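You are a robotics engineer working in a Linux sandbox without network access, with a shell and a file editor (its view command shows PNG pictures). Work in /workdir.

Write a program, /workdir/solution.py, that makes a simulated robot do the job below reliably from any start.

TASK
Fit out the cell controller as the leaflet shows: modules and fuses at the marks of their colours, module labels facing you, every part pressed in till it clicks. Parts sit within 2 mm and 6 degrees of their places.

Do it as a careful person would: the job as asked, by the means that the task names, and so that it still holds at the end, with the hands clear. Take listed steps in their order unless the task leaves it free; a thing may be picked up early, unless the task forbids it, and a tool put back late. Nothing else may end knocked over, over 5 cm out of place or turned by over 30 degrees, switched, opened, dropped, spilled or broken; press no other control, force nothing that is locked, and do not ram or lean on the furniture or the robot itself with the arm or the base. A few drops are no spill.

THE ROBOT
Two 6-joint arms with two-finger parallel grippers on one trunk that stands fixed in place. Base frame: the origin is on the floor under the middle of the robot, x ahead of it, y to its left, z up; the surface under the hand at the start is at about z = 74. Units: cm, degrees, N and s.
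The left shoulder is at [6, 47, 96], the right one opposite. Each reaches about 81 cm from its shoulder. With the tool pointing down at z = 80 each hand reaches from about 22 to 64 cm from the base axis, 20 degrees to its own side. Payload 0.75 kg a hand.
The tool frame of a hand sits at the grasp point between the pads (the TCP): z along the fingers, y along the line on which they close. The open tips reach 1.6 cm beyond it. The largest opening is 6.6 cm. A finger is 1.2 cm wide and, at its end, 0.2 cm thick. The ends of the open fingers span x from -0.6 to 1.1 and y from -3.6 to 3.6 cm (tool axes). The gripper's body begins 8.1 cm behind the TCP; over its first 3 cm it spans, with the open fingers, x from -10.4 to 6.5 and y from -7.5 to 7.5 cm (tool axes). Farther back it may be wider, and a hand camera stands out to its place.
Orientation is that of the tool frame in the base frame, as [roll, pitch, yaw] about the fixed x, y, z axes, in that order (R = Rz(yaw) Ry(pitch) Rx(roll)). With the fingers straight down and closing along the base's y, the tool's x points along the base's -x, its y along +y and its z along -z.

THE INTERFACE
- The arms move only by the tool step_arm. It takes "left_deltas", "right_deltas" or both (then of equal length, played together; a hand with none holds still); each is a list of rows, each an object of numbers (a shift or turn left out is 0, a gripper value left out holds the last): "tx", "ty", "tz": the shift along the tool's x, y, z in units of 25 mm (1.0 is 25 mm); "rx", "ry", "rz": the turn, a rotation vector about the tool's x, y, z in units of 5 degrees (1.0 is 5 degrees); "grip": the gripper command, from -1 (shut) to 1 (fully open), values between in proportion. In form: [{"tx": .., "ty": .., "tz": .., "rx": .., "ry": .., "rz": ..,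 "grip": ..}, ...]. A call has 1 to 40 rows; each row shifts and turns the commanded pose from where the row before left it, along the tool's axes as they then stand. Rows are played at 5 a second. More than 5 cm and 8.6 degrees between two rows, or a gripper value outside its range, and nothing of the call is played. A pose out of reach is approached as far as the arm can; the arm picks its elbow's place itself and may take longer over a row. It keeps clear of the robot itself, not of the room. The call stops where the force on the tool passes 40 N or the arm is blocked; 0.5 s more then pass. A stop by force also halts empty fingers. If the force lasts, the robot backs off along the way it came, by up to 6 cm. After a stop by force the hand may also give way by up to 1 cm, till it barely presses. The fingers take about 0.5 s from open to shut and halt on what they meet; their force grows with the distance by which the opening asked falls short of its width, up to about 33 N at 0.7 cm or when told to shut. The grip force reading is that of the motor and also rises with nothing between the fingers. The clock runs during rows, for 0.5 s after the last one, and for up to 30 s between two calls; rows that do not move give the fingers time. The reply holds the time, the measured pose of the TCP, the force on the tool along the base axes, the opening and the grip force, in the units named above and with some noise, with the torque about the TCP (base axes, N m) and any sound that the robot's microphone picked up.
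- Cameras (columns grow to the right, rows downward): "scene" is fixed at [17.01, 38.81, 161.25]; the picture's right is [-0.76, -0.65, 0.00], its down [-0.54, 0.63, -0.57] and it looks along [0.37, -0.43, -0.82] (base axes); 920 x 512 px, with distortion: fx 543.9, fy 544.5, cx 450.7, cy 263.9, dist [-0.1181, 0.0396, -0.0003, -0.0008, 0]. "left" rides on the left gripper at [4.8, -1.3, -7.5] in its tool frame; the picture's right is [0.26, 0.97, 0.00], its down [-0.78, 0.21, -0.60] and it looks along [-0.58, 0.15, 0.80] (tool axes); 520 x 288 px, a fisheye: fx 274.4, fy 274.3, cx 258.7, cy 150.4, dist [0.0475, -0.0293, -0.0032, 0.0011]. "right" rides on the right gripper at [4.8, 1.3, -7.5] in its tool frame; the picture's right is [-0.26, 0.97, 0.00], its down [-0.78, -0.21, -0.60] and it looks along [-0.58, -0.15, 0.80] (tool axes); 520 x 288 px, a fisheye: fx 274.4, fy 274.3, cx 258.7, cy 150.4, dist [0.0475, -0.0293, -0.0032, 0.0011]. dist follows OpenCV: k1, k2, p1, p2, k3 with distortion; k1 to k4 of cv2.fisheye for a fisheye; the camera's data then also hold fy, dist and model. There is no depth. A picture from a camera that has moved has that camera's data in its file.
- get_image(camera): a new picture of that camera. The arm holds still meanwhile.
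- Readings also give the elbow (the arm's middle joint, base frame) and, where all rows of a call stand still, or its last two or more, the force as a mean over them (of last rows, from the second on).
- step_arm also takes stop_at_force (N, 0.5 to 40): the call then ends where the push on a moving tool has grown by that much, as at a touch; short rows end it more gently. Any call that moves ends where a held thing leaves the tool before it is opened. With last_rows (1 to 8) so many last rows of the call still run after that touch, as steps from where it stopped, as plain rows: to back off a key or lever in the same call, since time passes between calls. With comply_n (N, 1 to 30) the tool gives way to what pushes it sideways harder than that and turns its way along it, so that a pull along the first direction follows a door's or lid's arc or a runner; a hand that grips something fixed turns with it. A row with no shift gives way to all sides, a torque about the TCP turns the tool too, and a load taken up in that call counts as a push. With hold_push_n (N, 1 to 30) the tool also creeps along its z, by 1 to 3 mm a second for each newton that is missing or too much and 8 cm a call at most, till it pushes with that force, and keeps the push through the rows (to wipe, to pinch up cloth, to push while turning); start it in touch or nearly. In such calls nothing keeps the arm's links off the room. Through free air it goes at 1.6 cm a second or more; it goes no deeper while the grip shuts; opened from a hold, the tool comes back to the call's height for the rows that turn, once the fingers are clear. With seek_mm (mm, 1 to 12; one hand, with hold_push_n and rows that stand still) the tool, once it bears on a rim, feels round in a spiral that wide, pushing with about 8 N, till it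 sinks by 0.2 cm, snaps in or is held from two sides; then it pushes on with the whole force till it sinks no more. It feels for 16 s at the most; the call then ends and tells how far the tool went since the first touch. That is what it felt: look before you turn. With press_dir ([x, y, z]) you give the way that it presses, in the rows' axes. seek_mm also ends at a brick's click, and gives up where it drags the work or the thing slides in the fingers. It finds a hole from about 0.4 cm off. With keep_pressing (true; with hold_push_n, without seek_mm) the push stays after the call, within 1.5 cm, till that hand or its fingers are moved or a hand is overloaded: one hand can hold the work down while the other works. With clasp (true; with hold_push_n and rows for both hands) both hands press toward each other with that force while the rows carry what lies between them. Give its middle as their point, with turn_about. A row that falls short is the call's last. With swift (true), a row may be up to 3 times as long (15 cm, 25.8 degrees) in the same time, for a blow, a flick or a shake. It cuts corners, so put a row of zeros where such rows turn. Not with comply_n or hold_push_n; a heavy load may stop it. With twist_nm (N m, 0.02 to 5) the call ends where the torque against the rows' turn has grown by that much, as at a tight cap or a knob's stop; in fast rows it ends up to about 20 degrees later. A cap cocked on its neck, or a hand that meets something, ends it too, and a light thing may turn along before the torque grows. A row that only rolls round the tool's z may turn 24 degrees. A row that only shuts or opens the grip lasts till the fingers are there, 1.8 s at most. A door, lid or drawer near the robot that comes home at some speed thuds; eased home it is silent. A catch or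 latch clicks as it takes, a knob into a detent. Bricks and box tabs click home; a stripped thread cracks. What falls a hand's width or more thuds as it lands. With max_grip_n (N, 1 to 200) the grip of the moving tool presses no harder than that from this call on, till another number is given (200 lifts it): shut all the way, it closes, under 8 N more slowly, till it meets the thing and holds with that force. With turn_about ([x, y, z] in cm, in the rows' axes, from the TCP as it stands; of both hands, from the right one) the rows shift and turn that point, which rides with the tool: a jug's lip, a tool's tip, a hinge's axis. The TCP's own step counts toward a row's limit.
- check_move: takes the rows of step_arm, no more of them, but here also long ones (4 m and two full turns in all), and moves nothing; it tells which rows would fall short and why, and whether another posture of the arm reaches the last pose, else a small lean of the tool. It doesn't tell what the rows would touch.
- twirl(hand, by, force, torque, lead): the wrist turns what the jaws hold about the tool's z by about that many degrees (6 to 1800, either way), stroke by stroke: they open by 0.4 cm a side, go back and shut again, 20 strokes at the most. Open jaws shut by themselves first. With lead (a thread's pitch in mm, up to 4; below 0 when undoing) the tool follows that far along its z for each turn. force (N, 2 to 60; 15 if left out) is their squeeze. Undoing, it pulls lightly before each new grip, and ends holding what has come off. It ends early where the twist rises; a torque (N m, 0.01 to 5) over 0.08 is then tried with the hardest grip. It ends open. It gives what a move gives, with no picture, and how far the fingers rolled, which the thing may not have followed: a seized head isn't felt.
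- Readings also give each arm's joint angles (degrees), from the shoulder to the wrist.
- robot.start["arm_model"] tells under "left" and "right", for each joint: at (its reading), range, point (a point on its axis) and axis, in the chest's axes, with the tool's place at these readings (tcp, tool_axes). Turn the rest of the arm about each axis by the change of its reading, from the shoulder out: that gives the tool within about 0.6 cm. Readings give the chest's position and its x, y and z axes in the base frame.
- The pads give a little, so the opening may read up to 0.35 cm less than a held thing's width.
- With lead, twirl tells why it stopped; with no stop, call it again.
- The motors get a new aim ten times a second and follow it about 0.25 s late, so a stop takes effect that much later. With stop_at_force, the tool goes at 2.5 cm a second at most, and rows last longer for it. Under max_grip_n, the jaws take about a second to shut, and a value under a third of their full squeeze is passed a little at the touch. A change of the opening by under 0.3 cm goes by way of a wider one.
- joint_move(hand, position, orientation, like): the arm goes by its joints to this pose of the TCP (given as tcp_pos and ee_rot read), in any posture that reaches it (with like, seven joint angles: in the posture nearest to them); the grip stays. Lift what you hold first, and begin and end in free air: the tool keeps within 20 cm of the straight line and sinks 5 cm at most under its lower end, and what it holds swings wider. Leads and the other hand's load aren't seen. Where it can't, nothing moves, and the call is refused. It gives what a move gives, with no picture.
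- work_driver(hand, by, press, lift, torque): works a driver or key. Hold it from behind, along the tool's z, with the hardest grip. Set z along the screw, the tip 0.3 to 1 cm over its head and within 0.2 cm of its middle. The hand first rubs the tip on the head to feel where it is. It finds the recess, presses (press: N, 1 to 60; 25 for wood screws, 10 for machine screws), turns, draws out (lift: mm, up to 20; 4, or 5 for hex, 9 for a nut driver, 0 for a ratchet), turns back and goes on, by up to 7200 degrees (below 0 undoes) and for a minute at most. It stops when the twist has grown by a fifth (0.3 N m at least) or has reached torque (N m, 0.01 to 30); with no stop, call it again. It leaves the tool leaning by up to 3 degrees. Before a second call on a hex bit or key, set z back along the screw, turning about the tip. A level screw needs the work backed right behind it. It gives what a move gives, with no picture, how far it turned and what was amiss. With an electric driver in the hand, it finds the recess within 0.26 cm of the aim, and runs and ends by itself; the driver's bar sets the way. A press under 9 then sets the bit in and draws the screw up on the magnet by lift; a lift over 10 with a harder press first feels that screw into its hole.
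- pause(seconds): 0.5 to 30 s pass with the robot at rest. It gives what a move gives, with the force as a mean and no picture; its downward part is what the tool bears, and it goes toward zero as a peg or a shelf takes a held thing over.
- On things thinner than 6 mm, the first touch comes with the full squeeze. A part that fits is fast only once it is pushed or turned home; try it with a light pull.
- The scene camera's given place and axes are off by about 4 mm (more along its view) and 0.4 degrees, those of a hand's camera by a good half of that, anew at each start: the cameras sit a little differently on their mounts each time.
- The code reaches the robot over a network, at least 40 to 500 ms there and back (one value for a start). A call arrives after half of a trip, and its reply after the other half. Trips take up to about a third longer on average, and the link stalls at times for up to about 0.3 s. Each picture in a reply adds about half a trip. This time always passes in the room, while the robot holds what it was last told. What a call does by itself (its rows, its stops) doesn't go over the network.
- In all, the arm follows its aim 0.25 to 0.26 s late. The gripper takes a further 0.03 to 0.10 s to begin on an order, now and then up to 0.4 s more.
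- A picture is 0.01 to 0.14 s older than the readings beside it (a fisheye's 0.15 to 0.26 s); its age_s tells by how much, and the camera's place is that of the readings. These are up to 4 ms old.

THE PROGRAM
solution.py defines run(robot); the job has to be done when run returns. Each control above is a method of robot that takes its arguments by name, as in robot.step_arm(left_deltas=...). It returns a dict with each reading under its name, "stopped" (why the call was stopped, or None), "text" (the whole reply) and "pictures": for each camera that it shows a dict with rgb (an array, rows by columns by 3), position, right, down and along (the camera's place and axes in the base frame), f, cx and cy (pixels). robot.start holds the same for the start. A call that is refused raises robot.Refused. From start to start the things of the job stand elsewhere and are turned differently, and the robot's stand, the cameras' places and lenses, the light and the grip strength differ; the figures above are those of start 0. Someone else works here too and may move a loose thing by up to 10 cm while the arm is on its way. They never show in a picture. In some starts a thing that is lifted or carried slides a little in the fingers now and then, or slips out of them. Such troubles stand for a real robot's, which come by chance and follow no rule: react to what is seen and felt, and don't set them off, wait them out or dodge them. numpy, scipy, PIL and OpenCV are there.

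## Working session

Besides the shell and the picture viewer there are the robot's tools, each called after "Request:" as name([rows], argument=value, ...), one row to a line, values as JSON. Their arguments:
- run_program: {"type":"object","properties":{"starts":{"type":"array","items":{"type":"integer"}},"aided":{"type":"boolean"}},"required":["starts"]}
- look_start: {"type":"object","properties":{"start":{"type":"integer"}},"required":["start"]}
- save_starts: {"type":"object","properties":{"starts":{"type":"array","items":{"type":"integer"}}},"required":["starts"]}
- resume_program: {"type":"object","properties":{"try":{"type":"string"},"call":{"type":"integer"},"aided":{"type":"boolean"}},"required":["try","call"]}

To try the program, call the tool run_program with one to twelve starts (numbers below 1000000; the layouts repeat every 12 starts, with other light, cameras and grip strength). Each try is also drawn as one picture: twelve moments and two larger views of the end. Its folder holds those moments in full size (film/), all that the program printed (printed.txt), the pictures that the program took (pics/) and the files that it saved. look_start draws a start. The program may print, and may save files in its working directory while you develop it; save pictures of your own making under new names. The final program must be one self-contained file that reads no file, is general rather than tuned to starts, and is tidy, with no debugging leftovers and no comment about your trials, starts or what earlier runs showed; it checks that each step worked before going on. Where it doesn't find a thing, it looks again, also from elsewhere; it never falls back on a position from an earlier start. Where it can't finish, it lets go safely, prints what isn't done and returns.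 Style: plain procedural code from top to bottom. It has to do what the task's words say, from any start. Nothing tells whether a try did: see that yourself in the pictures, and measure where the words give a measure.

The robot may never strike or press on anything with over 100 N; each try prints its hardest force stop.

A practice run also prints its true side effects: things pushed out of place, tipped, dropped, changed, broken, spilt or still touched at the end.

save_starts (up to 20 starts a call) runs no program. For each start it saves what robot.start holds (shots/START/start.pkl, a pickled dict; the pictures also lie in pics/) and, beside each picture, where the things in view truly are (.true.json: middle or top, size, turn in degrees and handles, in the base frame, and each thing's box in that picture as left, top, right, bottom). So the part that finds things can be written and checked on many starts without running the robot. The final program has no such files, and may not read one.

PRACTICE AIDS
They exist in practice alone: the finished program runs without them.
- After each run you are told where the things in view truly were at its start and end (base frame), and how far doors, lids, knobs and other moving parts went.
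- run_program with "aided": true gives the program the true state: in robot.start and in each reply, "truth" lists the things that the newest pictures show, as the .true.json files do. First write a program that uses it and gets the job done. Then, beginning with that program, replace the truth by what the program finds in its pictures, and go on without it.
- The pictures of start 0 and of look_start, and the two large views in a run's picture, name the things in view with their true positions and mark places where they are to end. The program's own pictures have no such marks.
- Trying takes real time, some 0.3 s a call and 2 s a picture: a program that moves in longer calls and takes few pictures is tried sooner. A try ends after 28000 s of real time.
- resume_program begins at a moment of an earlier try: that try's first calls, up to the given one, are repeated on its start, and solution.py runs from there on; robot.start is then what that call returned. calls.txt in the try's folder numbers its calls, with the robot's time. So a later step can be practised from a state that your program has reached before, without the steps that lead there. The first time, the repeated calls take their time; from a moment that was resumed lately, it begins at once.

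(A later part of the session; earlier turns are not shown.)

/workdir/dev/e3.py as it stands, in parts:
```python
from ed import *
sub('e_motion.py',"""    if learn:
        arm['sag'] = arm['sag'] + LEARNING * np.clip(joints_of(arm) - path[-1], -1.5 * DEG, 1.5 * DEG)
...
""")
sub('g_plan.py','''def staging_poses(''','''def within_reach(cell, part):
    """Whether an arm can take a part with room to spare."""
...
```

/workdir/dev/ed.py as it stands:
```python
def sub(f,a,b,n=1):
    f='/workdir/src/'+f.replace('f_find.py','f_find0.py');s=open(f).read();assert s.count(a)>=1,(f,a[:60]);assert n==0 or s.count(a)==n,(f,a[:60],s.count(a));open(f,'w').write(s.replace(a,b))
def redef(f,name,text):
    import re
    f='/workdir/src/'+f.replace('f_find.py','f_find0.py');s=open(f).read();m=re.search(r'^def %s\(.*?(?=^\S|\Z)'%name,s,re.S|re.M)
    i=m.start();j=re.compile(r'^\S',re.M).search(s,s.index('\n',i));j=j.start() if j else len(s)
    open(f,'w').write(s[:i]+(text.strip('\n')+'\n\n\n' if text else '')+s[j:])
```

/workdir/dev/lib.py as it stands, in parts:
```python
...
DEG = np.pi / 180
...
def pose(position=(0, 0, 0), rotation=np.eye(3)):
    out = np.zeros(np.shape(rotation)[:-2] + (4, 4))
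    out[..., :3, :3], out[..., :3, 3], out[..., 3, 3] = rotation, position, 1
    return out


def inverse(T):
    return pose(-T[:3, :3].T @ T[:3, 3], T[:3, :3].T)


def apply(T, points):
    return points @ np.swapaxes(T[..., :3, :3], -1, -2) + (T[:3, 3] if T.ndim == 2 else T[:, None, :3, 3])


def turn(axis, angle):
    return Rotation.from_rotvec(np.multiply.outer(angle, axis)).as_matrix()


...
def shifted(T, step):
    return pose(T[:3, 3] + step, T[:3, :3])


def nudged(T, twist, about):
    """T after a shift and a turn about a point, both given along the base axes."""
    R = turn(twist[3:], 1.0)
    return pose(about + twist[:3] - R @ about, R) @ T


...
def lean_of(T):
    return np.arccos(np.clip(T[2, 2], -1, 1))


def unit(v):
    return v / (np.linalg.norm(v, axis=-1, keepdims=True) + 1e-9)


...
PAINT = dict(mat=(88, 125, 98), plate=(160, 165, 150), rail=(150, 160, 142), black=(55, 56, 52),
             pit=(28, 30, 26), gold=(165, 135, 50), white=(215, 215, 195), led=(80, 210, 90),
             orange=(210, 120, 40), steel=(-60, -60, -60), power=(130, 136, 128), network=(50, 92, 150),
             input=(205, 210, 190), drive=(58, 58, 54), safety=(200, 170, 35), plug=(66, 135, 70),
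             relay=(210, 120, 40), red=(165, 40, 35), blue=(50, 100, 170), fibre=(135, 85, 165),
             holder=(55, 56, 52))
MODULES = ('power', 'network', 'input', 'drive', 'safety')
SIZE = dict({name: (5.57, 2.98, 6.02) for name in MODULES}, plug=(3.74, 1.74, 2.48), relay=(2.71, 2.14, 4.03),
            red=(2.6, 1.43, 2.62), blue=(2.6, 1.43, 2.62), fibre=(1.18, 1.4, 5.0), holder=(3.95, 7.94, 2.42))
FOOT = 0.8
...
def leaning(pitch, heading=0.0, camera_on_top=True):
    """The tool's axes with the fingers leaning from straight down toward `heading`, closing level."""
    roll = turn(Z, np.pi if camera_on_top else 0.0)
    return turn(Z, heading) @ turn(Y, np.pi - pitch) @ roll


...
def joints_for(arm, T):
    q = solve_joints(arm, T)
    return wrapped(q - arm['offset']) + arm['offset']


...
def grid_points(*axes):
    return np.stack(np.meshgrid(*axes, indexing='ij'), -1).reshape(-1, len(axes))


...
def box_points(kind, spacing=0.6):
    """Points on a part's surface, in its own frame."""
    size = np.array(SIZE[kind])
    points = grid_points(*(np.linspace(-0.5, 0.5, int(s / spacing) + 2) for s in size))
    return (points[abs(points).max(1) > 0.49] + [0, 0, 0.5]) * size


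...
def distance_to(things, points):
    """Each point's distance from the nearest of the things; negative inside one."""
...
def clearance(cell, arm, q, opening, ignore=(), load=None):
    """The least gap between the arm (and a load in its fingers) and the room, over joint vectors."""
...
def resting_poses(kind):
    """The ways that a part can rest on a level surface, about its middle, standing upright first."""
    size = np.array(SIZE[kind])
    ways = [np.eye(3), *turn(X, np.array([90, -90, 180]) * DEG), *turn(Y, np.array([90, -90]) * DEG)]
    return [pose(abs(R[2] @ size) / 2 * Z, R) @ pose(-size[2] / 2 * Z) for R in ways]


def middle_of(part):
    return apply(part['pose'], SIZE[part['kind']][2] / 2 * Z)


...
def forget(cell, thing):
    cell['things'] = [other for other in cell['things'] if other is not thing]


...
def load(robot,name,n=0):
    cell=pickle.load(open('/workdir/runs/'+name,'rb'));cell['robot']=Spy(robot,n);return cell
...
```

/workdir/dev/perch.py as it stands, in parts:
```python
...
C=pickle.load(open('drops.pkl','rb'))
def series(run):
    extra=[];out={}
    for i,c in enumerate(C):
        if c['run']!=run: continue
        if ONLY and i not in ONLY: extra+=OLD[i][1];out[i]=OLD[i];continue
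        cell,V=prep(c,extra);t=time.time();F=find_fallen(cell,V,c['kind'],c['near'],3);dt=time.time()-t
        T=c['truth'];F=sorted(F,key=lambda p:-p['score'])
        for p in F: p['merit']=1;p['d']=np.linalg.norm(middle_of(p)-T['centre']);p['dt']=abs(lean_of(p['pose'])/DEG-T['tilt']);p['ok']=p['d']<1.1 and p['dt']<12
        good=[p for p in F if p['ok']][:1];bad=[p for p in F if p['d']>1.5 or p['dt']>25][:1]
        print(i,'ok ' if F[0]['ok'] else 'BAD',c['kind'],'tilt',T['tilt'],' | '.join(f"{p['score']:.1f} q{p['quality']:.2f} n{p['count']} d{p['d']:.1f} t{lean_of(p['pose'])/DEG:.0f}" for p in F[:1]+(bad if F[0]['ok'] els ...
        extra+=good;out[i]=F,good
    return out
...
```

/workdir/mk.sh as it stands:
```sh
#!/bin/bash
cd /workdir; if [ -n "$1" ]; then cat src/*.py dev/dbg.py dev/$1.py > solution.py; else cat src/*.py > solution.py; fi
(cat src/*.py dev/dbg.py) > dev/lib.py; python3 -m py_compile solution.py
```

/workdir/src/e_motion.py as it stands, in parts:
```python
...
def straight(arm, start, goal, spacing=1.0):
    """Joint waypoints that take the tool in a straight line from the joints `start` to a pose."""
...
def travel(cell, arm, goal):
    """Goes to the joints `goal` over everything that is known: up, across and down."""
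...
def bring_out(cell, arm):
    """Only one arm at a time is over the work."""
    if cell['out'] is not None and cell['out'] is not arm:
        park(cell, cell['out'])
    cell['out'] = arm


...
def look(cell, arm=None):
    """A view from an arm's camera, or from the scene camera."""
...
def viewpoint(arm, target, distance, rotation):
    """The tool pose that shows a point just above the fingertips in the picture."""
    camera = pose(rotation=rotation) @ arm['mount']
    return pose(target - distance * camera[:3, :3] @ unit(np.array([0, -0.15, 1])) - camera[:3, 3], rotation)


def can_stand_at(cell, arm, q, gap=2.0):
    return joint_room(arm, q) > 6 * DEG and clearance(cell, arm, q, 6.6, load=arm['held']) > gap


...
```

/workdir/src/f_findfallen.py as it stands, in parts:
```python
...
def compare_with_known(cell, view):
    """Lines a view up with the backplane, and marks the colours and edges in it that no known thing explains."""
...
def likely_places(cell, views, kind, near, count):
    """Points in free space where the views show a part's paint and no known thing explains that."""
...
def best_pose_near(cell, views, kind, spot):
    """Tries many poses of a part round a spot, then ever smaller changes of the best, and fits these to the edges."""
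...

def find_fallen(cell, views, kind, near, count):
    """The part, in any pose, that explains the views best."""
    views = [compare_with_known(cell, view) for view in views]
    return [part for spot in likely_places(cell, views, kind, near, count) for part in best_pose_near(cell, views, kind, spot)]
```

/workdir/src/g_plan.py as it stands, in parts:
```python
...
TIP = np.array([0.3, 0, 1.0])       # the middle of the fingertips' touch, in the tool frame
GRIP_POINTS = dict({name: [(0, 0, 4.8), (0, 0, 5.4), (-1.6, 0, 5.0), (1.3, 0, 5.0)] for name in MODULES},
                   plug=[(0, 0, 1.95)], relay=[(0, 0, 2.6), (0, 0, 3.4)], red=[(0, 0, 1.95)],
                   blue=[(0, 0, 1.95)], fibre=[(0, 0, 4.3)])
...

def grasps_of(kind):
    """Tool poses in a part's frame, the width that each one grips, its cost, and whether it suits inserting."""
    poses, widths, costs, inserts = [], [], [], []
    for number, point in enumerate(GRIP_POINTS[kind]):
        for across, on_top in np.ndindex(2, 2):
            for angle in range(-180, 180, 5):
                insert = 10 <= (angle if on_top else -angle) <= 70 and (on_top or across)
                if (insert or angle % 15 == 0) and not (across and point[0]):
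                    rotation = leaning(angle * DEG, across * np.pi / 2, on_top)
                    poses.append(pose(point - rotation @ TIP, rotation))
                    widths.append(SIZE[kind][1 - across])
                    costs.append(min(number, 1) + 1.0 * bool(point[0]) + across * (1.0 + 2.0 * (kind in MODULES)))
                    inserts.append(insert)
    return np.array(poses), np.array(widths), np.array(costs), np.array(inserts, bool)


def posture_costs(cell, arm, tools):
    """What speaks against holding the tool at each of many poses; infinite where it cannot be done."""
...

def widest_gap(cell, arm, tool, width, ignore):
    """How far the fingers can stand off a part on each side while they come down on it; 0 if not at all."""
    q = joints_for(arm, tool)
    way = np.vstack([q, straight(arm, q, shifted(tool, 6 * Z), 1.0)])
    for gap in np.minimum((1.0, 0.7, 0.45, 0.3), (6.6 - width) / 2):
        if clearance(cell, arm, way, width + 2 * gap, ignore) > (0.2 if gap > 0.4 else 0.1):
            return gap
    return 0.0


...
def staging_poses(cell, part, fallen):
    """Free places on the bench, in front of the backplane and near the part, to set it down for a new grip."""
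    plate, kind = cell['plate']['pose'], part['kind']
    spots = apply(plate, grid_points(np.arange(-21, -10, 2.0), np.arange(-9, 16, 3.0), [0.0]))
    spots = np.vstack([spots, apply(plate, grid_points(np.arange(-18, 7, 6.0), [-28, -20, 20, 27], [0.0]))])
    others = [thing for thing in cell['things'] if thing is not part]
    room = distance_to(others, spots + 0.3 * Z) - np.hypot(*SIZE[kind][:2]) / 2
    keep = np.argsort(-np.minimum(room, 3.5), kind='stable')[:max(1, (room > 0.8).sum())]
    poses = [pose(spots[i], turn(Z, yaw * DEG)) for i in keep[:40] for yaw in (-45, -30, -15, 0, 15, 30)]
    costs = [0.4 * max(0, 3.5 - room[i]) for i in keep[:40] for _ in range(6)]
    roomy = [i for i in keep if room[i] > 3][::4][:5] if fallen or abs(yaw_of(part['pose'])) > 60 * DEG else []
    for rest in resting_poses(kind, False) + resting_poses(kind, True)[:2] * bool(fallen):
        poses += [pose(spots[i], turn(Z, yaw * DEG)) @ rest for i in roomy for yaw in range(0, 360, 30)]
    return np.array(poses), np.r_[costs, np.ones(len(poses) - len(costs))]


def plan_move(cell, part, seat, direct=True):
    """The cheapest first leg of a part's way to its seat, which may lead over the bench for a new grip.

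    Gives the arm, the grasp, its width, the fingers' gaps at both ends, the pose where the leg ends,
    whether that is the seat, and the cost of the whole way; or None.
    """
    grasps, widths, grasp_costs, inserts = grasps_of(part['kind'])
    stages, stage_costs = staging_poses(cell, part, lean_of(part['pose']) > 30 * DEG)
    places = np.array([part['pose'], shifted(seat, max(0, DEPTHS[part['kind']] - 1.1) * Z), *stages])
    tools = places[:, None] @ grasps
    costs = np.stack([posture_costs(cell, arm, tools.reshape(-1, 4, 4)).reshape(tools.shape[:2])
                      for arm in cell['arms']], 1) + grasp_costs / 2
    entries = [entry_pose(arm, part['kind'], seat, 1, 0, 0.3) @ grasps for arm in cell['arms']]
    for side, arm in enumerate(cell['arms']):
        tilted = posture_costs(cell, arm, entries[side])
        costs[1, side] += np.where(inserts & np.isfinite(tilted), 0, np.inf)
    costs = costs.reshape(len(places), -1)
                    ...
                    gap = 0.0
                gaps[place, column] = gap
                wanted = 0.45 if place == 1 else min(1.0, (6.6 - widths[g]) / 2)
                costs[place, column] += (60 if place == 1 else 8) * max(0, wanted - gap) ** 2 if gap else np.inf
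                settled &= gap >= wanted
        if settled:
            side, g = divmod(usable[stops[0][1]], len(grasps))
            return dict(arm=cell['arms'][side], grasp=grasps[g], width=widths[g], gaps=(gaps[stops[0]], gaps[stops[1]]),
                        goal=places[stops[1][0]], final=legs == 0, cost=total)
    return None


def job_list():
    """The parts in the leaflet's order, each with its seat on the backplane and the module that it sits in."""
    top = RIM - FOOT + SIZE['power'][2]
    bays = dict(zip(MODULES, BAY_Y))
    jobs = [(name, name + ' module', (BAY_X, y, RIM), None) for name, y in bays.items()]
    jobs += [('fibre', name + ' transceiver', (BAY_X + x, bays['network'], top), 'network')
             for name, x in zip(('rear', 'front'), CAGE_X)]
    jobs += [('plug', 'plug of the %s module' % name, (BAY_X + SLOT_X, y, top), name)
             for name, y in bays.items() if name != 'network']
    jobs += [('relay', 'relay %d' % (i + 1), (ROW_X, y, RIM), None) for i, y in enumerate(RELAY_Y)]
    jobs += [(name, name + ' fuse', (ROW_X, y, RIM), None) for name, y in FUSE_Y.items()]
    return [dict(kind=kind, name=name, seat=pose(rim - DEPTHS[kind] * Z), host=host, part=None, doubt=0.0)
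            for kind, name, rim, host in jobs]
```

```bash
cd /workdir/dev; python3 - <<'EOF'
from ed import sub,redef
F='f_findfallen.py'
redef(F,'find_fallen','''
def find_fallen(cell, views, kind, near, count):
    """The part, in any pose, that explains the views best."""
    views = [compare_with_known(cell, view) for view in views]
    parts = [part for spot in likely_places(cell, views, kind, near, count)
             for part in best_pose_near(cell, views, kind, spot)]
    return max(parts, key=lambda part: part['score'] + (3 + 0.3 * max(part['score'], 0)) * part['quality'])


def come_to_rest(cell, part):
    """Lays a part flat if it is about flat on the bench. Otherwise it is 'perched' on something."""
    up = part['pose'][:3, abs(part['pose'][2, :3]).argmax()]
    level = nudged(part['pose'], np.r_[0, 0, 0, np.cross(up * np.sign(up[2]), Z)], middle_of(part))
    points = apply(level, box_points(part['kind']))
    height = points[:, 2].min() - cell['table']
    part['perched'] = abs(up[2]) < np.cos(12 * DEG) or height > 0.5 or distance_to([cell['plate']], points).min() < 0.1
    if not part['perched']:
        part['pose'] = shifted(level, -height * Z)


def look_round(cell, arm, target):
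    """Three close views of a point, from places as far apart as the arm can reach."""
    tools = np.array([viewpoint(arm, target, distance, leaning(pitch * DEG, heading * DEG))
                      for distance, pitch in ((22, 35), (22, 20), (22, 45), (24, 60))
                      for heading in (0, 20, -20, 40, -40, 60, -60)])
    stands, cameras = joints_for(arm, tools), (tools @ arm['mount'])[:, :3, 3]
    apart = np.array([99.0 * (can_stand_at(cell, arm, q) and q[5] * arm['sign'] < 60 * DEG) for q in stands])
    views = []
    while len(views) < 3 and apart.max() > 3:
        best = apart.argmax()
        apart = np.minimum(apart, np.linalg.norm(cameras - cameras[best], axis=1))
        views.append(look_from(cell, arm, stands[best]))
    return views


def examine(cell, guess):
    """Looks closely at what may be a fallen part, and notes it if it is one."""
    for arm in sorted(cell['arms'], key=lambda arm: np.linalg.norm(arm['shoulder'] - middle_of(guess))):
        cell['things'].append(guess)
        try:
            views = look_round(cell, arm, middle_of(guess))
        finally:
            forget(cell, guess)
        part = find_fallen(cell, views, guess['kind'], middle_of(guess), 2) if views else None
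        if part and part['score'] > 1.5 and part['quality'] > 0.6 and part['count'] > 25:
            come_to_rest(cell, part)
            cell['things'].append(dict(part, merit=20.0, shades=[PAINT[part['kind']][1]] * 9))
            return
        if len(views) == 3:
            return
''')
redef('e_motion.py','look_at','''
def look_from(cell, arm, q):
    """Brings the open hand to the joints `q` and looks."""
    bring_out(cell, arm)
    arm['grip'] = 1.0
    travel(cell, arm, q)
    return look(cell, arm)


def look_at(cell, arm, target, distance):
    """Brings the camera over a point and looks. Gives None where the arm cannot get there."""
    for pitch in (35, 45, 25, 55):
        for heading in (0, 20, -20, 40, -40, 60):
            q = joints_for(arm, viewpoint(arm, target, distance, leaning(pitch * DEG, -arm['sign'] * heading * DEG)))
            if can_stand_at(cell, arm, q) and q[5] * arm['sign'] < 0:
                return look_from(cell, arm, q)
    return None
''')
G='g_plan.py'
redef(G,'grasps_of','''
def grasps_of(kind, fallen=False):
    """Tool poses in a part's frame, the width that each one grips, its cost, and whether it suits inserting.

    A small part that has fallen may also be taken with the very tips of the fingers, or by its top and foot.
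    """
    grasps = []
    for number, point in enumerate(GRIP_POINTS[kind]):
        for across, on_top in np.ndindex(2, 2):
            for angle in range(-180, 180, 5):
                insert = 10 <= (angle if on_top else -angle) <= 70 and (on_top or across)
                rotation, width = leaning(angle * DEG, across * np.pi / 2, on_top), SIZE[kind][1 - across]
                cost = min(number, 1) + 1.0 * bool(point[0]) + across * (1.0 + 2.0 * (kind in MODULES))
                if (insert or angle % 15 == 0) and not (across and point[0]):
                    grasps.append((pose(point - rotation @ TIP, rotation), width, cost, insert))
                if fallen and kind not in MODULES and angle % 15 == 0 and not number:
                    grasps.append((pose(point - rotation @ (TIP + 0.35 * Z), rotation), width, cost + 1.5, insert))
    for on_top, angle in np.ndindex(2, 24) if fallen and kind not in MODULES else ():
        rotation = turn(X, np.pi / 2) @ leaning(15 * angle * DEG, 0, on_top)
        grasps.append((pose(SIZE[kind][2] / 2 * Z - rotation @ (TIP + 0.15 * Z), rotation), SIZE[kind][2], 4.0, False))
    return map(np.array, zip(*grasps))
''')
sub(G,"""    for rest in resting_poses(kind, False) + resting_poses(kind, True)[:2] * bool(fallen):
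""","""    for rest in resting_poses(kind)[:6 if fallen else 1]:
""")
sub(G,"""    grasps, widths, grasp_costs, inserts = grasps_of(part['kind'])
    stages, stage_costs = staging_poses(cell, part, lean_of(part['pose']) > 30 * DEG)
""","""    fallen = lean_of(part['pose']) > 8 * DEG or part.get('perched', False)
    grasps, widths, grasp_costs, inserts = grasps_of(part['kind'], fallen)
    inserts = inserts.astype(bool)
    stages, stage_costs = staging_poses(cell, part, fallen)
""")
sub(G,"goal=places[stops[1][0]], final=legs == 0, cost=total)","goal=places[stops[1][0]], final=legs == 0, cost=total, legs=legs)")
EOF
cd ..; ./mk.sh tr; cd dev; cat > pf.py <<'EOF'
from perch import *
R=pickle.load(open('perch.pkl','rb'))
def one(i):
    c=C[i];cell=pickle.load(open(c['cell'],'rb'));good=R[i][1] or R[i][0][:1]
    for a in cell['arms']: a['held']=None
    part=dict(good[0]);come_to_rest(cell,part);cell['things'].append(part);k=c['kind']
    nth=sum(C[j]['run']==c['run'] and C[j]['kind']==k for j in range(i));job=[j for j in cell['jobs'] if j['kind']==k];job=job[min(nth,len(job)-1)]
    seat=cell['plate']['pose']@job['seat'];t=time.time();out=[];T=part['pose']
    for spin in (0,np.pi)[:1 if k in MODULES else 2]:
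        part['pose']=T@pose(rotation=turn(Z,spin));p=plan_move(cell,part,seat,not part['perched'])
        out.append(p and f"legs {p['legs']} cost {p['cost']:.0f} {p['arm']['side'][0]} w{p['width']:.1f} gap {p['gaps'][0]:.2f} pitch {np.arccos(min(1,-(part['pose']@p['grasp'])[2,2]))/DEG:.0f} to {lean_of(p['goal'])/DEG:.0f}")
    print(i,k,'perched' if part['perched'] else 'bench',f"t{lean_of(T)/DEG:.0f}",apply(inverse(cell['plate']['pose']),middle_of(part)).round(1),out,f'{time.time()-t:.0f}s',flush=True)
if __name__=='__main__': Pool(2).map(one,list(map(int,sys.argv[1:])) or range(len(C)),1)
EOF
export OMP_NUM_THREADS=1 OPENBLAS_NUM_THREADS=1; time timeout 560 python3 pf.py > pf.txt; sort -n pf.txt
```

```text
0 fibre perched t86 [-3.8  7.   1.1] [None, None] 3s
1 fibre perched t88 [-10.9   6.8   0.7] [None, None] 2s
2 plug perched t1 [4.4 9.6 8.7] ['legs 1 cost 10 l w1.7 gap 1.00 pitch 49 to 0', 'legs 1 cost 11 l w1.7 gap 1.00 pitch 44 to 0'] 1s
3 plug perched t123 [3.9 2.  8. ] [None, None] 2s
4 plug perched t97 [-5.2 -9.5  2.9] ['legs 2 cost 20 r w3.7 gap 1.00 pitch 10 to 90', 'legs 1 cost 16 r w2.5 gap 1.00 pitch 37 to 90'] 5s
5 plug perched t1 [ 3.9 -9.2  8. ] ['legs 1 cost 6 r w1.7 gap 1.00 pitch 14 to 0', 'legs 1 cost 6 r w1.7 gap 1.00 pitch 14 to 0'] 0s
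6 relay perched t1 [-4.1  9.3  4.1] ['legs 1 cost 7 l w2.1 gap 1.00 pitch 16 to 0', 'legs 1 cost 7 l w2.1 gap 1.00 pitch 16 to 0'] 0s
7 relay bench t90 [-15.3  12.9   1.1] ['legs 1 cost 15 l w2.7 gap 1.00 pitch 0 to 90', 'legs 1 cost 14 l w2.7 gap 1.00 pitch 0 to 90'] 4s
8 relay perched t18 [-4.  -0.4  4. ] ['legs 1 cost 6 r w2.1 gap 1.00 pitch 13 to 0', 'legs 1 cost 6 r w2.1 gap 1.00 pitch 13 to 0'] 0s
9 red perched t142 [-1.2 -4.7  2.9] ['legs 2 cost 25 r w1.4 gap 1.00 pitch 9 to 90', 'legs 1 cost 20 r w1.4 gap 1.00 pitch 9 to 90'] 3s
10 blue perched t90 [ -2.2 -12.7   1.7] ['legs 1 cost 12 r w1.4 gap 0.70 pitch 0 to 90', 'legs 1 cost 14 r w1.4 gap 0.30 pitch 30 to 0'] 1s
11 fibre perched t79 [2.4 4.8 8.1] ['legs 1 cost 13 r w1.4 gap 1.00 pitch 49 to 0', 'legs 1 cost 13 r w1.4 gap 1.00 pitch 49 to 0'] 0s
12 fibre perched t83 [-0.9 -2.2  0.8] [None, None] 1s
13 plug bench t90 [ 2.7 22.3  0.9] ['legs 1 cost 21 l w2.5 gap 0.30 pitch 30 to 90', 'legs 1 cost 22 l w3.7 gap 1.00 pitch 15 to 90'] 1s
14 plug perched t0 [ 4.3 -0.5  8.7] ['legs 1 cost 8 r w1.7 gap 1.00 pitch 30 to 0', 'legs 1 cost 8 r w1.7 gap 1.00 pitch 30 to 0'] 0s
15 plug perched t1 [ 3.2 -6.8  7.9] ['legs 1 cost 7 r w1.7 gap 1.00 pitch 14 to 0', 'legs 1 cost 7 r w1.7 gap 1.00 pitch 14 to 0'] 0s
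16 plug perched t116 [-1.  -6.5  2.3] [None, None] 3s
17 relay bench t90 [-9.8 18.5  1.4] ['legs 1 cost 9 l w2.1 gap 1.00 pitch 45 to 0', 'legs 0 cost 3 l w2.1 gap 1.00 pitch 50 to 0'] 0s
18 relay perched t90 [-5.1  8.6  3.5] ['legs 1 cost 10 l w2.1 gap 1.00 pitch 60 to 0', 'legs 1 cost 9 l w2.1 gap 1.00 pitch 35 to 0'] 1s
19 relay bench t90 [-12.8  -0.6   1.1] ['legs 0 cost 6 r w2.7 gap 1.00 pitch 45 to 0', 'legs 1 cost 11 r w2.7 gap 1.00 pitch 45 to 0'] 1s
20 red perched t90 [-5.2 -7.3  1.8] [None, None] 2s
21 blue bench t90 [  1.1 -20.8   0.7] ['legs 2 cost 25 r w2.6 gap 1.00 pitch 0 to 90', 'legs 2 cost 25 r w2.6 gap 1.00 pitch 0 to 90'] 8s
22 fibre perched t137 [-1.8  5.4  2.2] [None, None] 1s
23 fibre perched t86 [-2.8  2.   1. ] [None, None] 3s
24 plug perched t2 [5.  9.7 8.8] ['legs 1 cost 8 l w1.7 gap 1.00 pitch 30 to 0', 'legs 1 cost 8 l w1.7 gap 1.00 pitch 30 to 0'] 2s
25 plug bench t90 [-14.9   4.4   0.9] ['legs 1 cost 14 l w3.7 gap 1.00 pitch 45 to 0', 'legs 1 cost 13 l w3.7 gap 1.00 pitch 45 to 0'] 1s
26 plug perched t10 [ 2.2 -6.8  7.8] ['legs 1 cost 8 r w1.7 gap 1.00 pitch 18 to 0', 'legs 1 cost 8 r w1.7 gap 1.00 pitch 18 to 0'] 0s
27 plug perched t1 [ 3.9 -9.2  8. ] ['legs 1 cost 6 r w1.7 gap 1.00 pitch 14 to 0', 'legs 1 cost 6 r w1.7 gap 1.00 pitch 14 to 0'] 0s
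28 relay bench t90 [-2.4 20.1  1.1] ['legs 1 cost 12 l w2.7 gap 1.00 pitch 30 to 0', 'legs 0 cost 11 l w2.7 gap 0.30 pitch 35 to 0'] 0s
29 relay bench t90 [-16.4   0.    1.1] ['legs 0 cost 6 r w2.7 gap 1.00 pitch 45 to 0', 'legs 1 cost 12 r w2.7 gap 1.00 pitch 45 to 0'] 1s
30 relay perched t128 [-15.6   2.6   2.4] ['legs 1 cost 15 r w2.1 gap 0.70 pitch 52 to 90', 'legs 1 cost 18 l w2.7 gap 1.00 pitch 28 to 90'] 6s
31 red perched t89 [-1.2 -6.8  2. ] [None, None] 2s
32 blue bench t90 [ -4.8 -18.5   0.7] ['legs 2 cost 25 r w2.6 gap 1.00 pitch 0 to 90', 'legs 2 cost 25 r w2.6 gap 1.00 pitch 15 to 90'] 10s
33 fibre perched t86 [5.3 2.5 8.1] ['legs 1 cost 20 l w1.2 gap 0.30 pitch 41 to 0', 'legs 1 cost 22 l w1.2 gap 0.30 pitch 41 to 0'] 1s
34 fibre perched t94 [-10.4   0.3   0.8] ['legs 2 cost 30 r w5.0 gap 0.30 pitch 5 to 90', 'legs 2 cost 29 r w5.0 gap 0.30 pitch 5 to 90'] 7s
35 plug perched t129 [3.9 7.2 8. ] [None, None] 2s
36 plug perched t31 [ 3.1 -0.1  8.7] ['legs 1 cost 7 r w1.7 gap 1.00 pitch 28 to 0', 'legs 1 cost 7 r w1.7 gap 1.00 pitch 28 to 0'] 0s
37 plug perched t28 [-6.1 -2.7  1.7] ['legs 1 cost 9 r w3.7 gap 1.00 pitch 8 to 0', 'legs 1 cost 9 r w3.7 gap 1.00 pitch 3 to 0'] 1s
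38 plug perched t25 [ 3.9 -9.6  8.3] ['legs 1 cost 6 r w1.7 gap 1.00 pitch 25 to 0', 'legs 1 cost 6 r w1.7 gap 1.00 pitch 25 to 0'] 0s
39 relay bench t180 [-11.5  21.6   2. ] ['legs 1 cost 14 l w2.1 gap 1.00 pitch 45 to 90', 'legs 1 cost 18 l w2.7 gap 1.00 pitch 45 to 90'] 4s
40 relay bench t90 [-12.7   4.7   1.4] ['legs 1 cost 10 l w2.1 gap 1.00 pitch 30 to 0', 'legs 0 cost 5 l w2.1 gap 1.00 pitch 35 to 0'] 0s
41 relay perched t90 [-4.1  3.3  3.2] ['legs 1 cost 10 l w2.7 gap 1.00 pitch 45 to 0', 'legs 1 cost 10 l w2.7 gap 1.00 pitch 65 to 0'] 0s
42 red bench t180 [-16.2  -8.    1.3] ['legs 1 cost 24 r w1.4 gap 0.30 pitch 30 to 90', 'legs 2 cost 29 r w1.4 gap 0.30 pitch 30 to 90'] 4s
43 blue perched t85 [-13.2  -7.1   0.7] ['legs 2 cost 35 r w2.6 gap 0.30 pitch 5 to 90', 'legs 2 cost 34 r w2.6 gap 0.30 pitch 5 to 90'] 12s
44 network perched t19 [3.4 5.3 4.8] [None] 3s
45 input perched t1 [-2.   1.   5.2] ['legs 1 cost 7 r w3.0 gap 1.00 pitch 15 to 0'] 0s
46 drive perched t17 [ 3.7 -4.4  5. ] ['legs 1 cost 11 r w5.6 gap 0.51 pitch 27 to 0'] 0s
47 relay bench t90 [-9.3 17.   1.4] ['legs 1 cost 9 l w2.1 gap 1.00 pitch 45 to 0', 'legs 0 cost 3 l w2.1 gap 1.00 pitch 45 to 0'] 0s
48 relay bench t90 [-17.9   4.5   1.1] ['legs 1 cost 14 r w2.7 gap 1.00 pitch 0 to 90', 'legs 1 cost 14 l w2.7 gap 1.00 pitch 0 to 90'] 11s
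49 relay perched t18 [-4.6  0.   3.9] ['legs 1 cost 6 r w2.1 gap 1.00 pitch 18 to 0', 'legs 1 cost 6 r w2.1 gap 1.00 pitch 18 to 0'] 0s
50 red perched t88 [-1.6 -2.6  1.7] [None, None] 2s
51 blue perched t142 [-1.2 -9.5  2.9] ['legs 2 cost 25 r w1.4 gap 1.00 pitch 8 to 90', 'legs 1 cost 19 r w1.4 gap 1.00 pitch 8 to 90'] 4s
52 power perched t0 [-0.9  7.1  5.2] ['legs 1 cost 9 l w3.0 gap 1.00 pitch 30 to 0'] 1s
53 network bench t180 [13.4 -2.3  3. ] [None] 0s
54 drive perched t1 [ 5.4 -5.3  5.3] ['legs 1 cost 10 r w3.0 gap 1.00 pitch 34 to 0'] 0s
55 relay bench t90 [-17.2  11.8   1.1] ['legs 0 cost 7 r w2.7 gap 1.00 pitch 45 to 0', 'legs 0 cost 7 l w2.7 gap 1.00 pitch 45 to 0'] 1s
56 relay bench t90 [-22.9   3.    1.1] ['legs 1 cost 14 l w2.7 gap 1.00 pitch 0 to 90', 'legs 1 cost 14 r w2.7 gap 1.00 pitch 0 to 90'] 8s
57 relay perched t123 [-5.7 -2.1  3.3] ['legs 2 cost 17 r w2.1 gap 0.70 pitch 13 to 90', 'legs 1 cost 11 r w2.1 gap 0.70 pitch 13 to 90'] 2s
58 red bench t90 [-16.1  -1.5   1.3] ['legs 0 cost 3 r w1.4 gap 1.00 pitch 45 to 0', 'legs 1 cost 9 r w1.4 gap 1.00 pitch 45 to 0'] 0s
59 blue perched t80 [-17.5  -4.2   0.8] ['legs 1 cost 15 r w2.6 gap 0.30 pitch 23 to 0', 'legs 1 cost 16 r w2.6 gap 0.30 pitch 23 to 0'] 5s
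60 fibre perched t82 [1.7 3.8 7.9] ['legs 1 cost 11 l w1.4 gap 1.00 pitch 52 to 0', 'legs 1 cost 11 l w1.4 gap 1.00 pitch 52 to 0'] 0s
61 fibre perched t127 [-1.1  5.4  1.5] [None, None] 1s
62 plug perched t92 [-2.8  5.6  2.9] ['legs 1 cost 21 r w3.7 gap 1.00 pitch 28 to 90', 'legs 2 cost 23 r w3.7 gap 1.00 pitch 28 to 90'] 1s
63 plug perched t27 [4.  0.4 8.2] ['legs 1 cost 15 l w1.7 gap 1.00 pitch 50 to 0', 'legs 1 cost 15 l w1.7 gap 1.00 pitch 50 to 0'] 2s
64 plug perched t30 [ 3.8 -4.9  8.5] ['legs 1 cost 8 r w1.7 gap 1.00 pitch 30 to 0', 'legs 1 cost 8 r w1.7 gap 1.00 pitch 30 to 0'] 0s
65 plug perched t0 [ 3.9 -8.5  8.8] ['legs 1 cost 6 r w1.7 gap 1.00 pitch 10 to 0', 'legs 1 cost 6 r w1.7 gap 1.00 pitch 15 to 0'] 0s
66 relay bench t90 [-12.9   9.7   1.4] ['legs 0 cost 3 l w2.1 gap 1.00 pitch 45 to 0', 'legs 1 cost 9 l w2.1 gap 1.00 pitch 45 to 0'] 0s
67 relay bench t90 [-10.5   6.9   1.1] ['legs 0 cost 8 l w2.7 gap 0.70 pitch 45 to 0', 'legs 1 cost 14 l w2.7 gap 0.70 pitch 30 to 0'] 1s
68 relay perched t85 [-9.8 -1.6  1.3] ['legs 1 cost 14 r w2.7 gap 1.00 pitch 6 to 90', 'legs 1 cost 17 r w2.7 gap 0.30 pitch 30 to 0'] 12s
69 red perched t88 [-1.1 -4.9  1.5] ['legs 1 cost 14 r w2.6 gap 1.00 pitch 22 to 90', 'legs 2 cost 20 r w2.6 gap 1.00 pitch 22 to 90'] 1s
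70 blue perched t178 [-7.8 -4.4  1.8] ['legs 2 cost 31 r w2.6 gap 1.00 pitch 16 to 180', 'legs 2 cost 31 r w2.6 gap 1.00 pitch 2 to 180'] 10s
71 network perched t2 [3.4 4.1 5.2] ['legs 1 cost 16 r w3.0 gap 1.00 pitch 45 to 0'] 1s
72 input perched t3 [ 3.5 -0.4  5.2] ['legs 1 cost 8 r w3.0 gap 1.00 pitch 35 to 0'] 0s
73 safety perched t98 [  2.6 -15.    2.1] ['legs 1 cost 14 r w5.6 gap 0.51 pitch 44 to 0'] 1s
74 relay perched t91 [-3.9  7.1  3.2] ['legs 1 cost 11 r w2.7 gap 1.00 pitch 36 to 0', 'legs 1 cost 10 r w2.7 gap 1.00 pitch 46 to 0'] 1s
75 relay bench t90 [-13.4   3.3   1.1] ['legs 1 cost 12 r w2.7 gap 1.00 pitch 30 to 0', 'legs 0 cost 6 r w2.7 gap 1.00 pitch 45 to 0'] 1s
76 red perched t136 [-1.1 -4.4  2.9] ['legs 2 cost 33 r w1.4 gap 0.70 pitch 44 to 180', 'legs 2 cost 33 r w1.4 gap 0.70 pitch 44 to 180'] 8s
77 blue perched t114 [-1.1 -9.2  2.6] ['legs 2 cost 18 r w1.4 gap 1.00 pitch 21 to 90', 'legs 1 cost 12 r w1.4 gap 1.00 pitch 21 to 90'] 1s
real	1m32.954s
user	2m56.034s
sys	0m1.022s
```

```bash
cd /workdir/dev; python3 - <<'EOF'
from ed import sub,redef
G='g_plan.py'
redef(G,'grasps_of','''
def grasps_of(kind, fallen=False):
    """Tool poses in a part's frame, the width that each one grips, its cost, and whether it suits inserting.

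    A small part that has fallen may also be taken off its middle, so that the fingertips stay above the bench,
    or by its top and its foot.
    """
    grasps, small = [], fallen and kind not in MODULES
    for across, on_top, angle in grid_points([0, 1], [0, 1], range(-180, 180, 5)):
        insert = bool(10 <= (angle if on_top else -angle) <= 70 and (on_top or across))
        rotation, side = leaning(angle * DEG, across * np.pi / 2, on_top), (X, Y)[across]
        points = [(point, min(i, 1) + bool(point[0])) for i, point in enumerate(GRIP_POINTS[kind])
                  if (insert or angle % 15 == 0) and not (across and point[0])]
        points += [(GRIP_POINTS[kind][0] + 0.4 * way, 1.5) for way in (side, -side, -Z)
                   if small and angle % 15 == 0 and way @ rotation[:, 2] < -0.4]
        grasps += [(pose(point - rotation @ TIP, rotation), SIZE[kind][1 - across],
                    cost + across * (1.0 + 2.0 * (kind in MODULES)), insert) for point, cost in points]
        if small and angle % 15 == 0 and not across:
            endwise = turn(X, np.pi / 2) @ rotation
            grasps.append((pose(SIZE[kind][2] / 2 * Z - endwise @ (TIP + 0.2 * Z), endwise), SIZE[kind][2], 5.0, False))
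    return map(np.array, zip(*grasps))
''')
sub(G,"    inserts = inserts.astype(bool)\n","")
sub(G,"def job_list():",'''def plan_rescue(cell, part):
    """A grasp, however shallow or askew, that takes a part out of a tight place; or None."""
    random, size, count = np.random.default_rng(len(cell['tried'])), np.array(SIZE[part['kind']]), 6000
    low, high = np.r_[-size[:2] / 2, FOOT * (part['kind'] != 'fibre')], np.r_[size[:2] / 2, size[2]]
    axis = random.integers(0, 2, count)
    faces = np.eye(3)[axis] * random.choice([-1, 1], (count, 1))
    closing = unit(faces + 0.18 * random.normal(size=(count, 3)))
    across = unit(np.cross(closing, (0.45 * random.normal(size=(count, 3)) - Z) @ part['pose'][:3, :3]))
    rotations = np.stack([across, closing, np.cross(across, closing)], -1)
    grasps = pose(random.uniform(low - 0.5, high + 0.5, (count, 3)) * (faces == 0) - rotations @ TIP, rotations)
    pad = apply(grasps, grid_points(np.linspace(-0.2, 0.9, 6), [0], np.linspace(0.3, 1.4, 6)))
    held = ((pad > low) & (pad < high) | (faces != 0)[:, None]).all(2).mean(1)
    askew = np.arccos((closing * faces).sum(1))
    tools = part['pose'] @ grasps
    costs = np.array([posture_costs(cell, arm, tools) for arm in cell['arms']]) + (askew / 0.2) ** 2 - 6 * held
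    costs[:, (held < 0.3) | (askew > 25 * DEG)] = np.inf
    plans = []
    for side, i in zip(*np.nonzero(costs < 8)):
        arm, width = cell['arms'][side], size[axis[i]]
        gap = widest_gap(cell, arm, tools[i], width, [part], 0.15)
        if gap >= 0.25 + 0.6 * askew[i]:
            plans.append(dict(arm=arm, grasp=grasps[i], width=width, gaps=(gap, gap), goal=None, final=False,
                              cost=40 + costs[side, i] - 4 * gap, legs=9))
    return min(plans, key=lambda plan: plan['cost'], default=None)


def job_list():''')
redef(G,'widest_gap','''
def widest_gap(cell, arm, tool, width, ignore, brush=0.0):
    """How far the fingers can stand off a part on each side while they come down on it; 0 if not at all.

    With `brush` they may come that much nearer to other things than they should.
    """
    q = joints_for(arm, tool)
    if clearance(cell, arm, q, min(width + 0.6, 6.6), ignore) < 0.1 - brush:
        return 0.0
    way = np.vstack([q, straight(arm, q, shifted(tool, 6 * Z), 1.0)])
    for gap in np.minimum((1.0, 0.7, 0.45, 0.3), (6.6 - width) / 2):
        if clearance(cell, arm, way, width + 2 * gap, ignore) > (0.2 if gap > 0.4 else 0.1) - brush:
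            return gap
    return 0.0
''')
redef('f_findfallen.py','come_to_rest','''
def come_to_rest(cell, part):
    """Lays a part flat on the bench, unless it is 'perched' on something or leans on it."""
    up = part['pose'][:3, abs(part['pose'][2, :3]).argmax()]
    level = nudged(part['pose'], np.r_[0, 0, 0, np.cross(up * np.sign(up[2]), Z)], middle_of(part))
    height = apply(level, box_points(part['kind']))[:, 2].min() - cell['table']
    room = distance_to(cell['things'], apply(shifted(level, -height * Z), box_points(part['kind']))).min()
    part['perched'] = room < (-0.1 if abs(up[2]) > np.cos(8 * DEG) and height < 0.4 else 0.5)
    if not part['perched']:
        part['pose'] = shifted(level, -height * Z)
''')
s=open('pf.py').read()
s=s.replace("come_to_rest(cell,part);cell['things'].append(part)","come_to_rest(cell,part);cell['things'].append(part);cell['tried']=[]")
s=s.replace("not part['perched'])\n","not part['perched']) or plan_rescue(cell,part)\n").replace("{lean_of(p['goal'])/DEG:.0f}","{-1 if p['goal'] is None else lean_of(p['goal'])/DEG:.0f}")
open('pf.py','w').write(s)
EOF
cd ..; ./mk.sh tr; cd dev; export OMP_NUM_THREADS=1 OPENBLAS_NUM_THREADS=1; time timeout 560 python3 pf.py 0 1 3 12 13 16 20 21 22 23 31 32 33 34 35 42 43 44 50 53 59 61 70 76 > pf.txt; sort -n pf.txt
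```

```text
0 fibre bench t90 [-3.8  7.   0.7] [None, None] 1s
1 fibre bench t90 [-10.9   6.8   0.7] ['legs 1 cost 16 l w1.2 gap 0.70 pitch 30 to 0', 'legs 1 cost 15 l w1.2 gap 0.70 pitch 30 to 0'] 1s
3 plug perched t123 [3.9 2.  8. ] ['legs 9 cost 35 r w3.7 gap 1.00 pitch 51 to -1', 'legs 9 cost 35 r w3.7 gap 1.00 pitch 35 to -1'] 2s
12 fibre bench t90 [-0.9 -2.2  0.7] [None, None] 1s
13 plug bench t90 [ 2.7 22.3  0.9] ['legs 1 cost 18 l w2.5 gap 1.00 pitch 30 to 90', 'legs 1 cost 22 l w3.7 gap 1.00 pitch 15 to 90'] 1s
16 plug perched t116 [-1.  -6.5  2.3] ['legs 9 cost 31 r w3.7 gap 1.00 pitch 7 to -1', 'legs 9 cost 32 r w3.7 gap 1.00 pitch 15 to -1'] 5s
20 red perched t90 [-5.2 -7.3  1.8] ['legs 9 cost 33 r w1.4 gap 1.00 pitch 6 to -1', 'legs 9 cost 33 r w1.4 gap 1.00 pitch 3 to -1'] 3s
21 blue bench t90 [  1.1 -20.8   0.7] ['legs 1 cost 13 r w2.6 gap 1.00 pitch 45 to 0', 'legs 1 cost 13 r w2.6 gap 1.00 pitch 45 to 0'] 0s
22 fibre perched t137 [-1.8  5.4  2.2] ['legs 9 cost 32 r w1.4 gap 1.00 pitch 27 to -1', 'legs 9 cost 32 r w1.4 gap 1.00 pitch 39 to -1'] 12s
23 fibre bench t90 [-2.8  2.   0.7] [None, None] 1s
31 red perched t89 [-1.2 -6.8  2. ] [None, None] 2s
32 blue bench t90 [ -4.8 -18.5   0.7] ['legs 0 cost 10 r w2.6 gap 0.30 pitch 45 to 0', 'legs 1 cost 12 r w2.6 gap 1.00 pitch 45 to 0'] 0s
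33 fibre perched t86 [5.3 2.5 8.1] ['legs 1 cost 17 l w1.2 gap 1.00 pitch 41 to 0', 'legs 1 cost 19 l w1.2 gap 1.00 pitch 41 to 0'] 0s
34 fibre perched t94 [-10.4   0.3   0.8] ['legs 2 cost 28 l w1.2 gap 0.30 pitch 18 to 90', 'legs 2 cost 28 l w1.2 gap 0.30 pitch 18 to 90'] 1s
35 plug perched t129 [3.9 7.2 8. ] ['legs 9 cost 37 l w3.7 gap 0.70 pitch 47 to -1', 'legs 9 cost 35 l w3.7 gap 1.00 pitch 55 to -1'] 2s
42 red bench t180 [-16.2  -8.    1.3] ['legs 2 cost 24 r w1.4 gap 0.30 pitch 45 to 90', 'legs 1 cost 18 r w1.4 gap 0.30 pitch 45 to 90'] 2s
43 blue bench t90 [-13.2  -7.1   0.7] ['legs 1 cost 12 r w2.6 gap 1.00 pitch 45 to 0', 'legs 0 cost 10 r w2.6 gap 0.30 pitch 45 to 0'] 0s
44 network perched t19 [3.4 5.3 4.8] ['legs 9 cost 35 r w5.6 gap 0.51 pitch 51 to -1'] 2s
50 red bench t90 [-1.6 -2.6  1.3] ['legs 9 cost 35 r w1.4 gap 1.00 pitch 21 to -1', 'legs 9 cost 34 r w1.4 gap 0.30 pitch 17 to -1'] 3s
53 network bench t180 [13.4 -2.3  3. ] ['legs 9 cost 35 r w5.6 gap 0.51 pitch 46 to -1'] 0s
59 blue bench t90 [-17.5  -4.2   0.7] ['legs 1 cost 11 r w2.6 gap 1.00 pitch 30 to 0', 'legs 1 cost 12 r w2.6 gap 1.00 pitch 30 to 0'] 0s
61 fibre perched t127 [-1.1  5.4  1.5] ['legs 9 cost 41 l w1.2 gap 0.45 pitch 44 to -1', None] 3s
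70 blue perched t178 [-7.8 -4.4  1.8] ['legs 2 cost 27 r w2.6 gap 1.00 pitch 2 to 180', 'legs 2 cost 27 r w2.6 gap 1.00 pitch 2 to 180'] 4s
76 red perched t136 [-1.1 -4.4  2.9] ['legs 2 cost 29 r w1.4 gap 0.45 pitch 44 to 180', 'legs 2 cost 29 r w1.4 gap 0.70 pitch 44 to 180'] 5s
real	0m27.968s
user	0m52.916s
sys	0m0.350s
```

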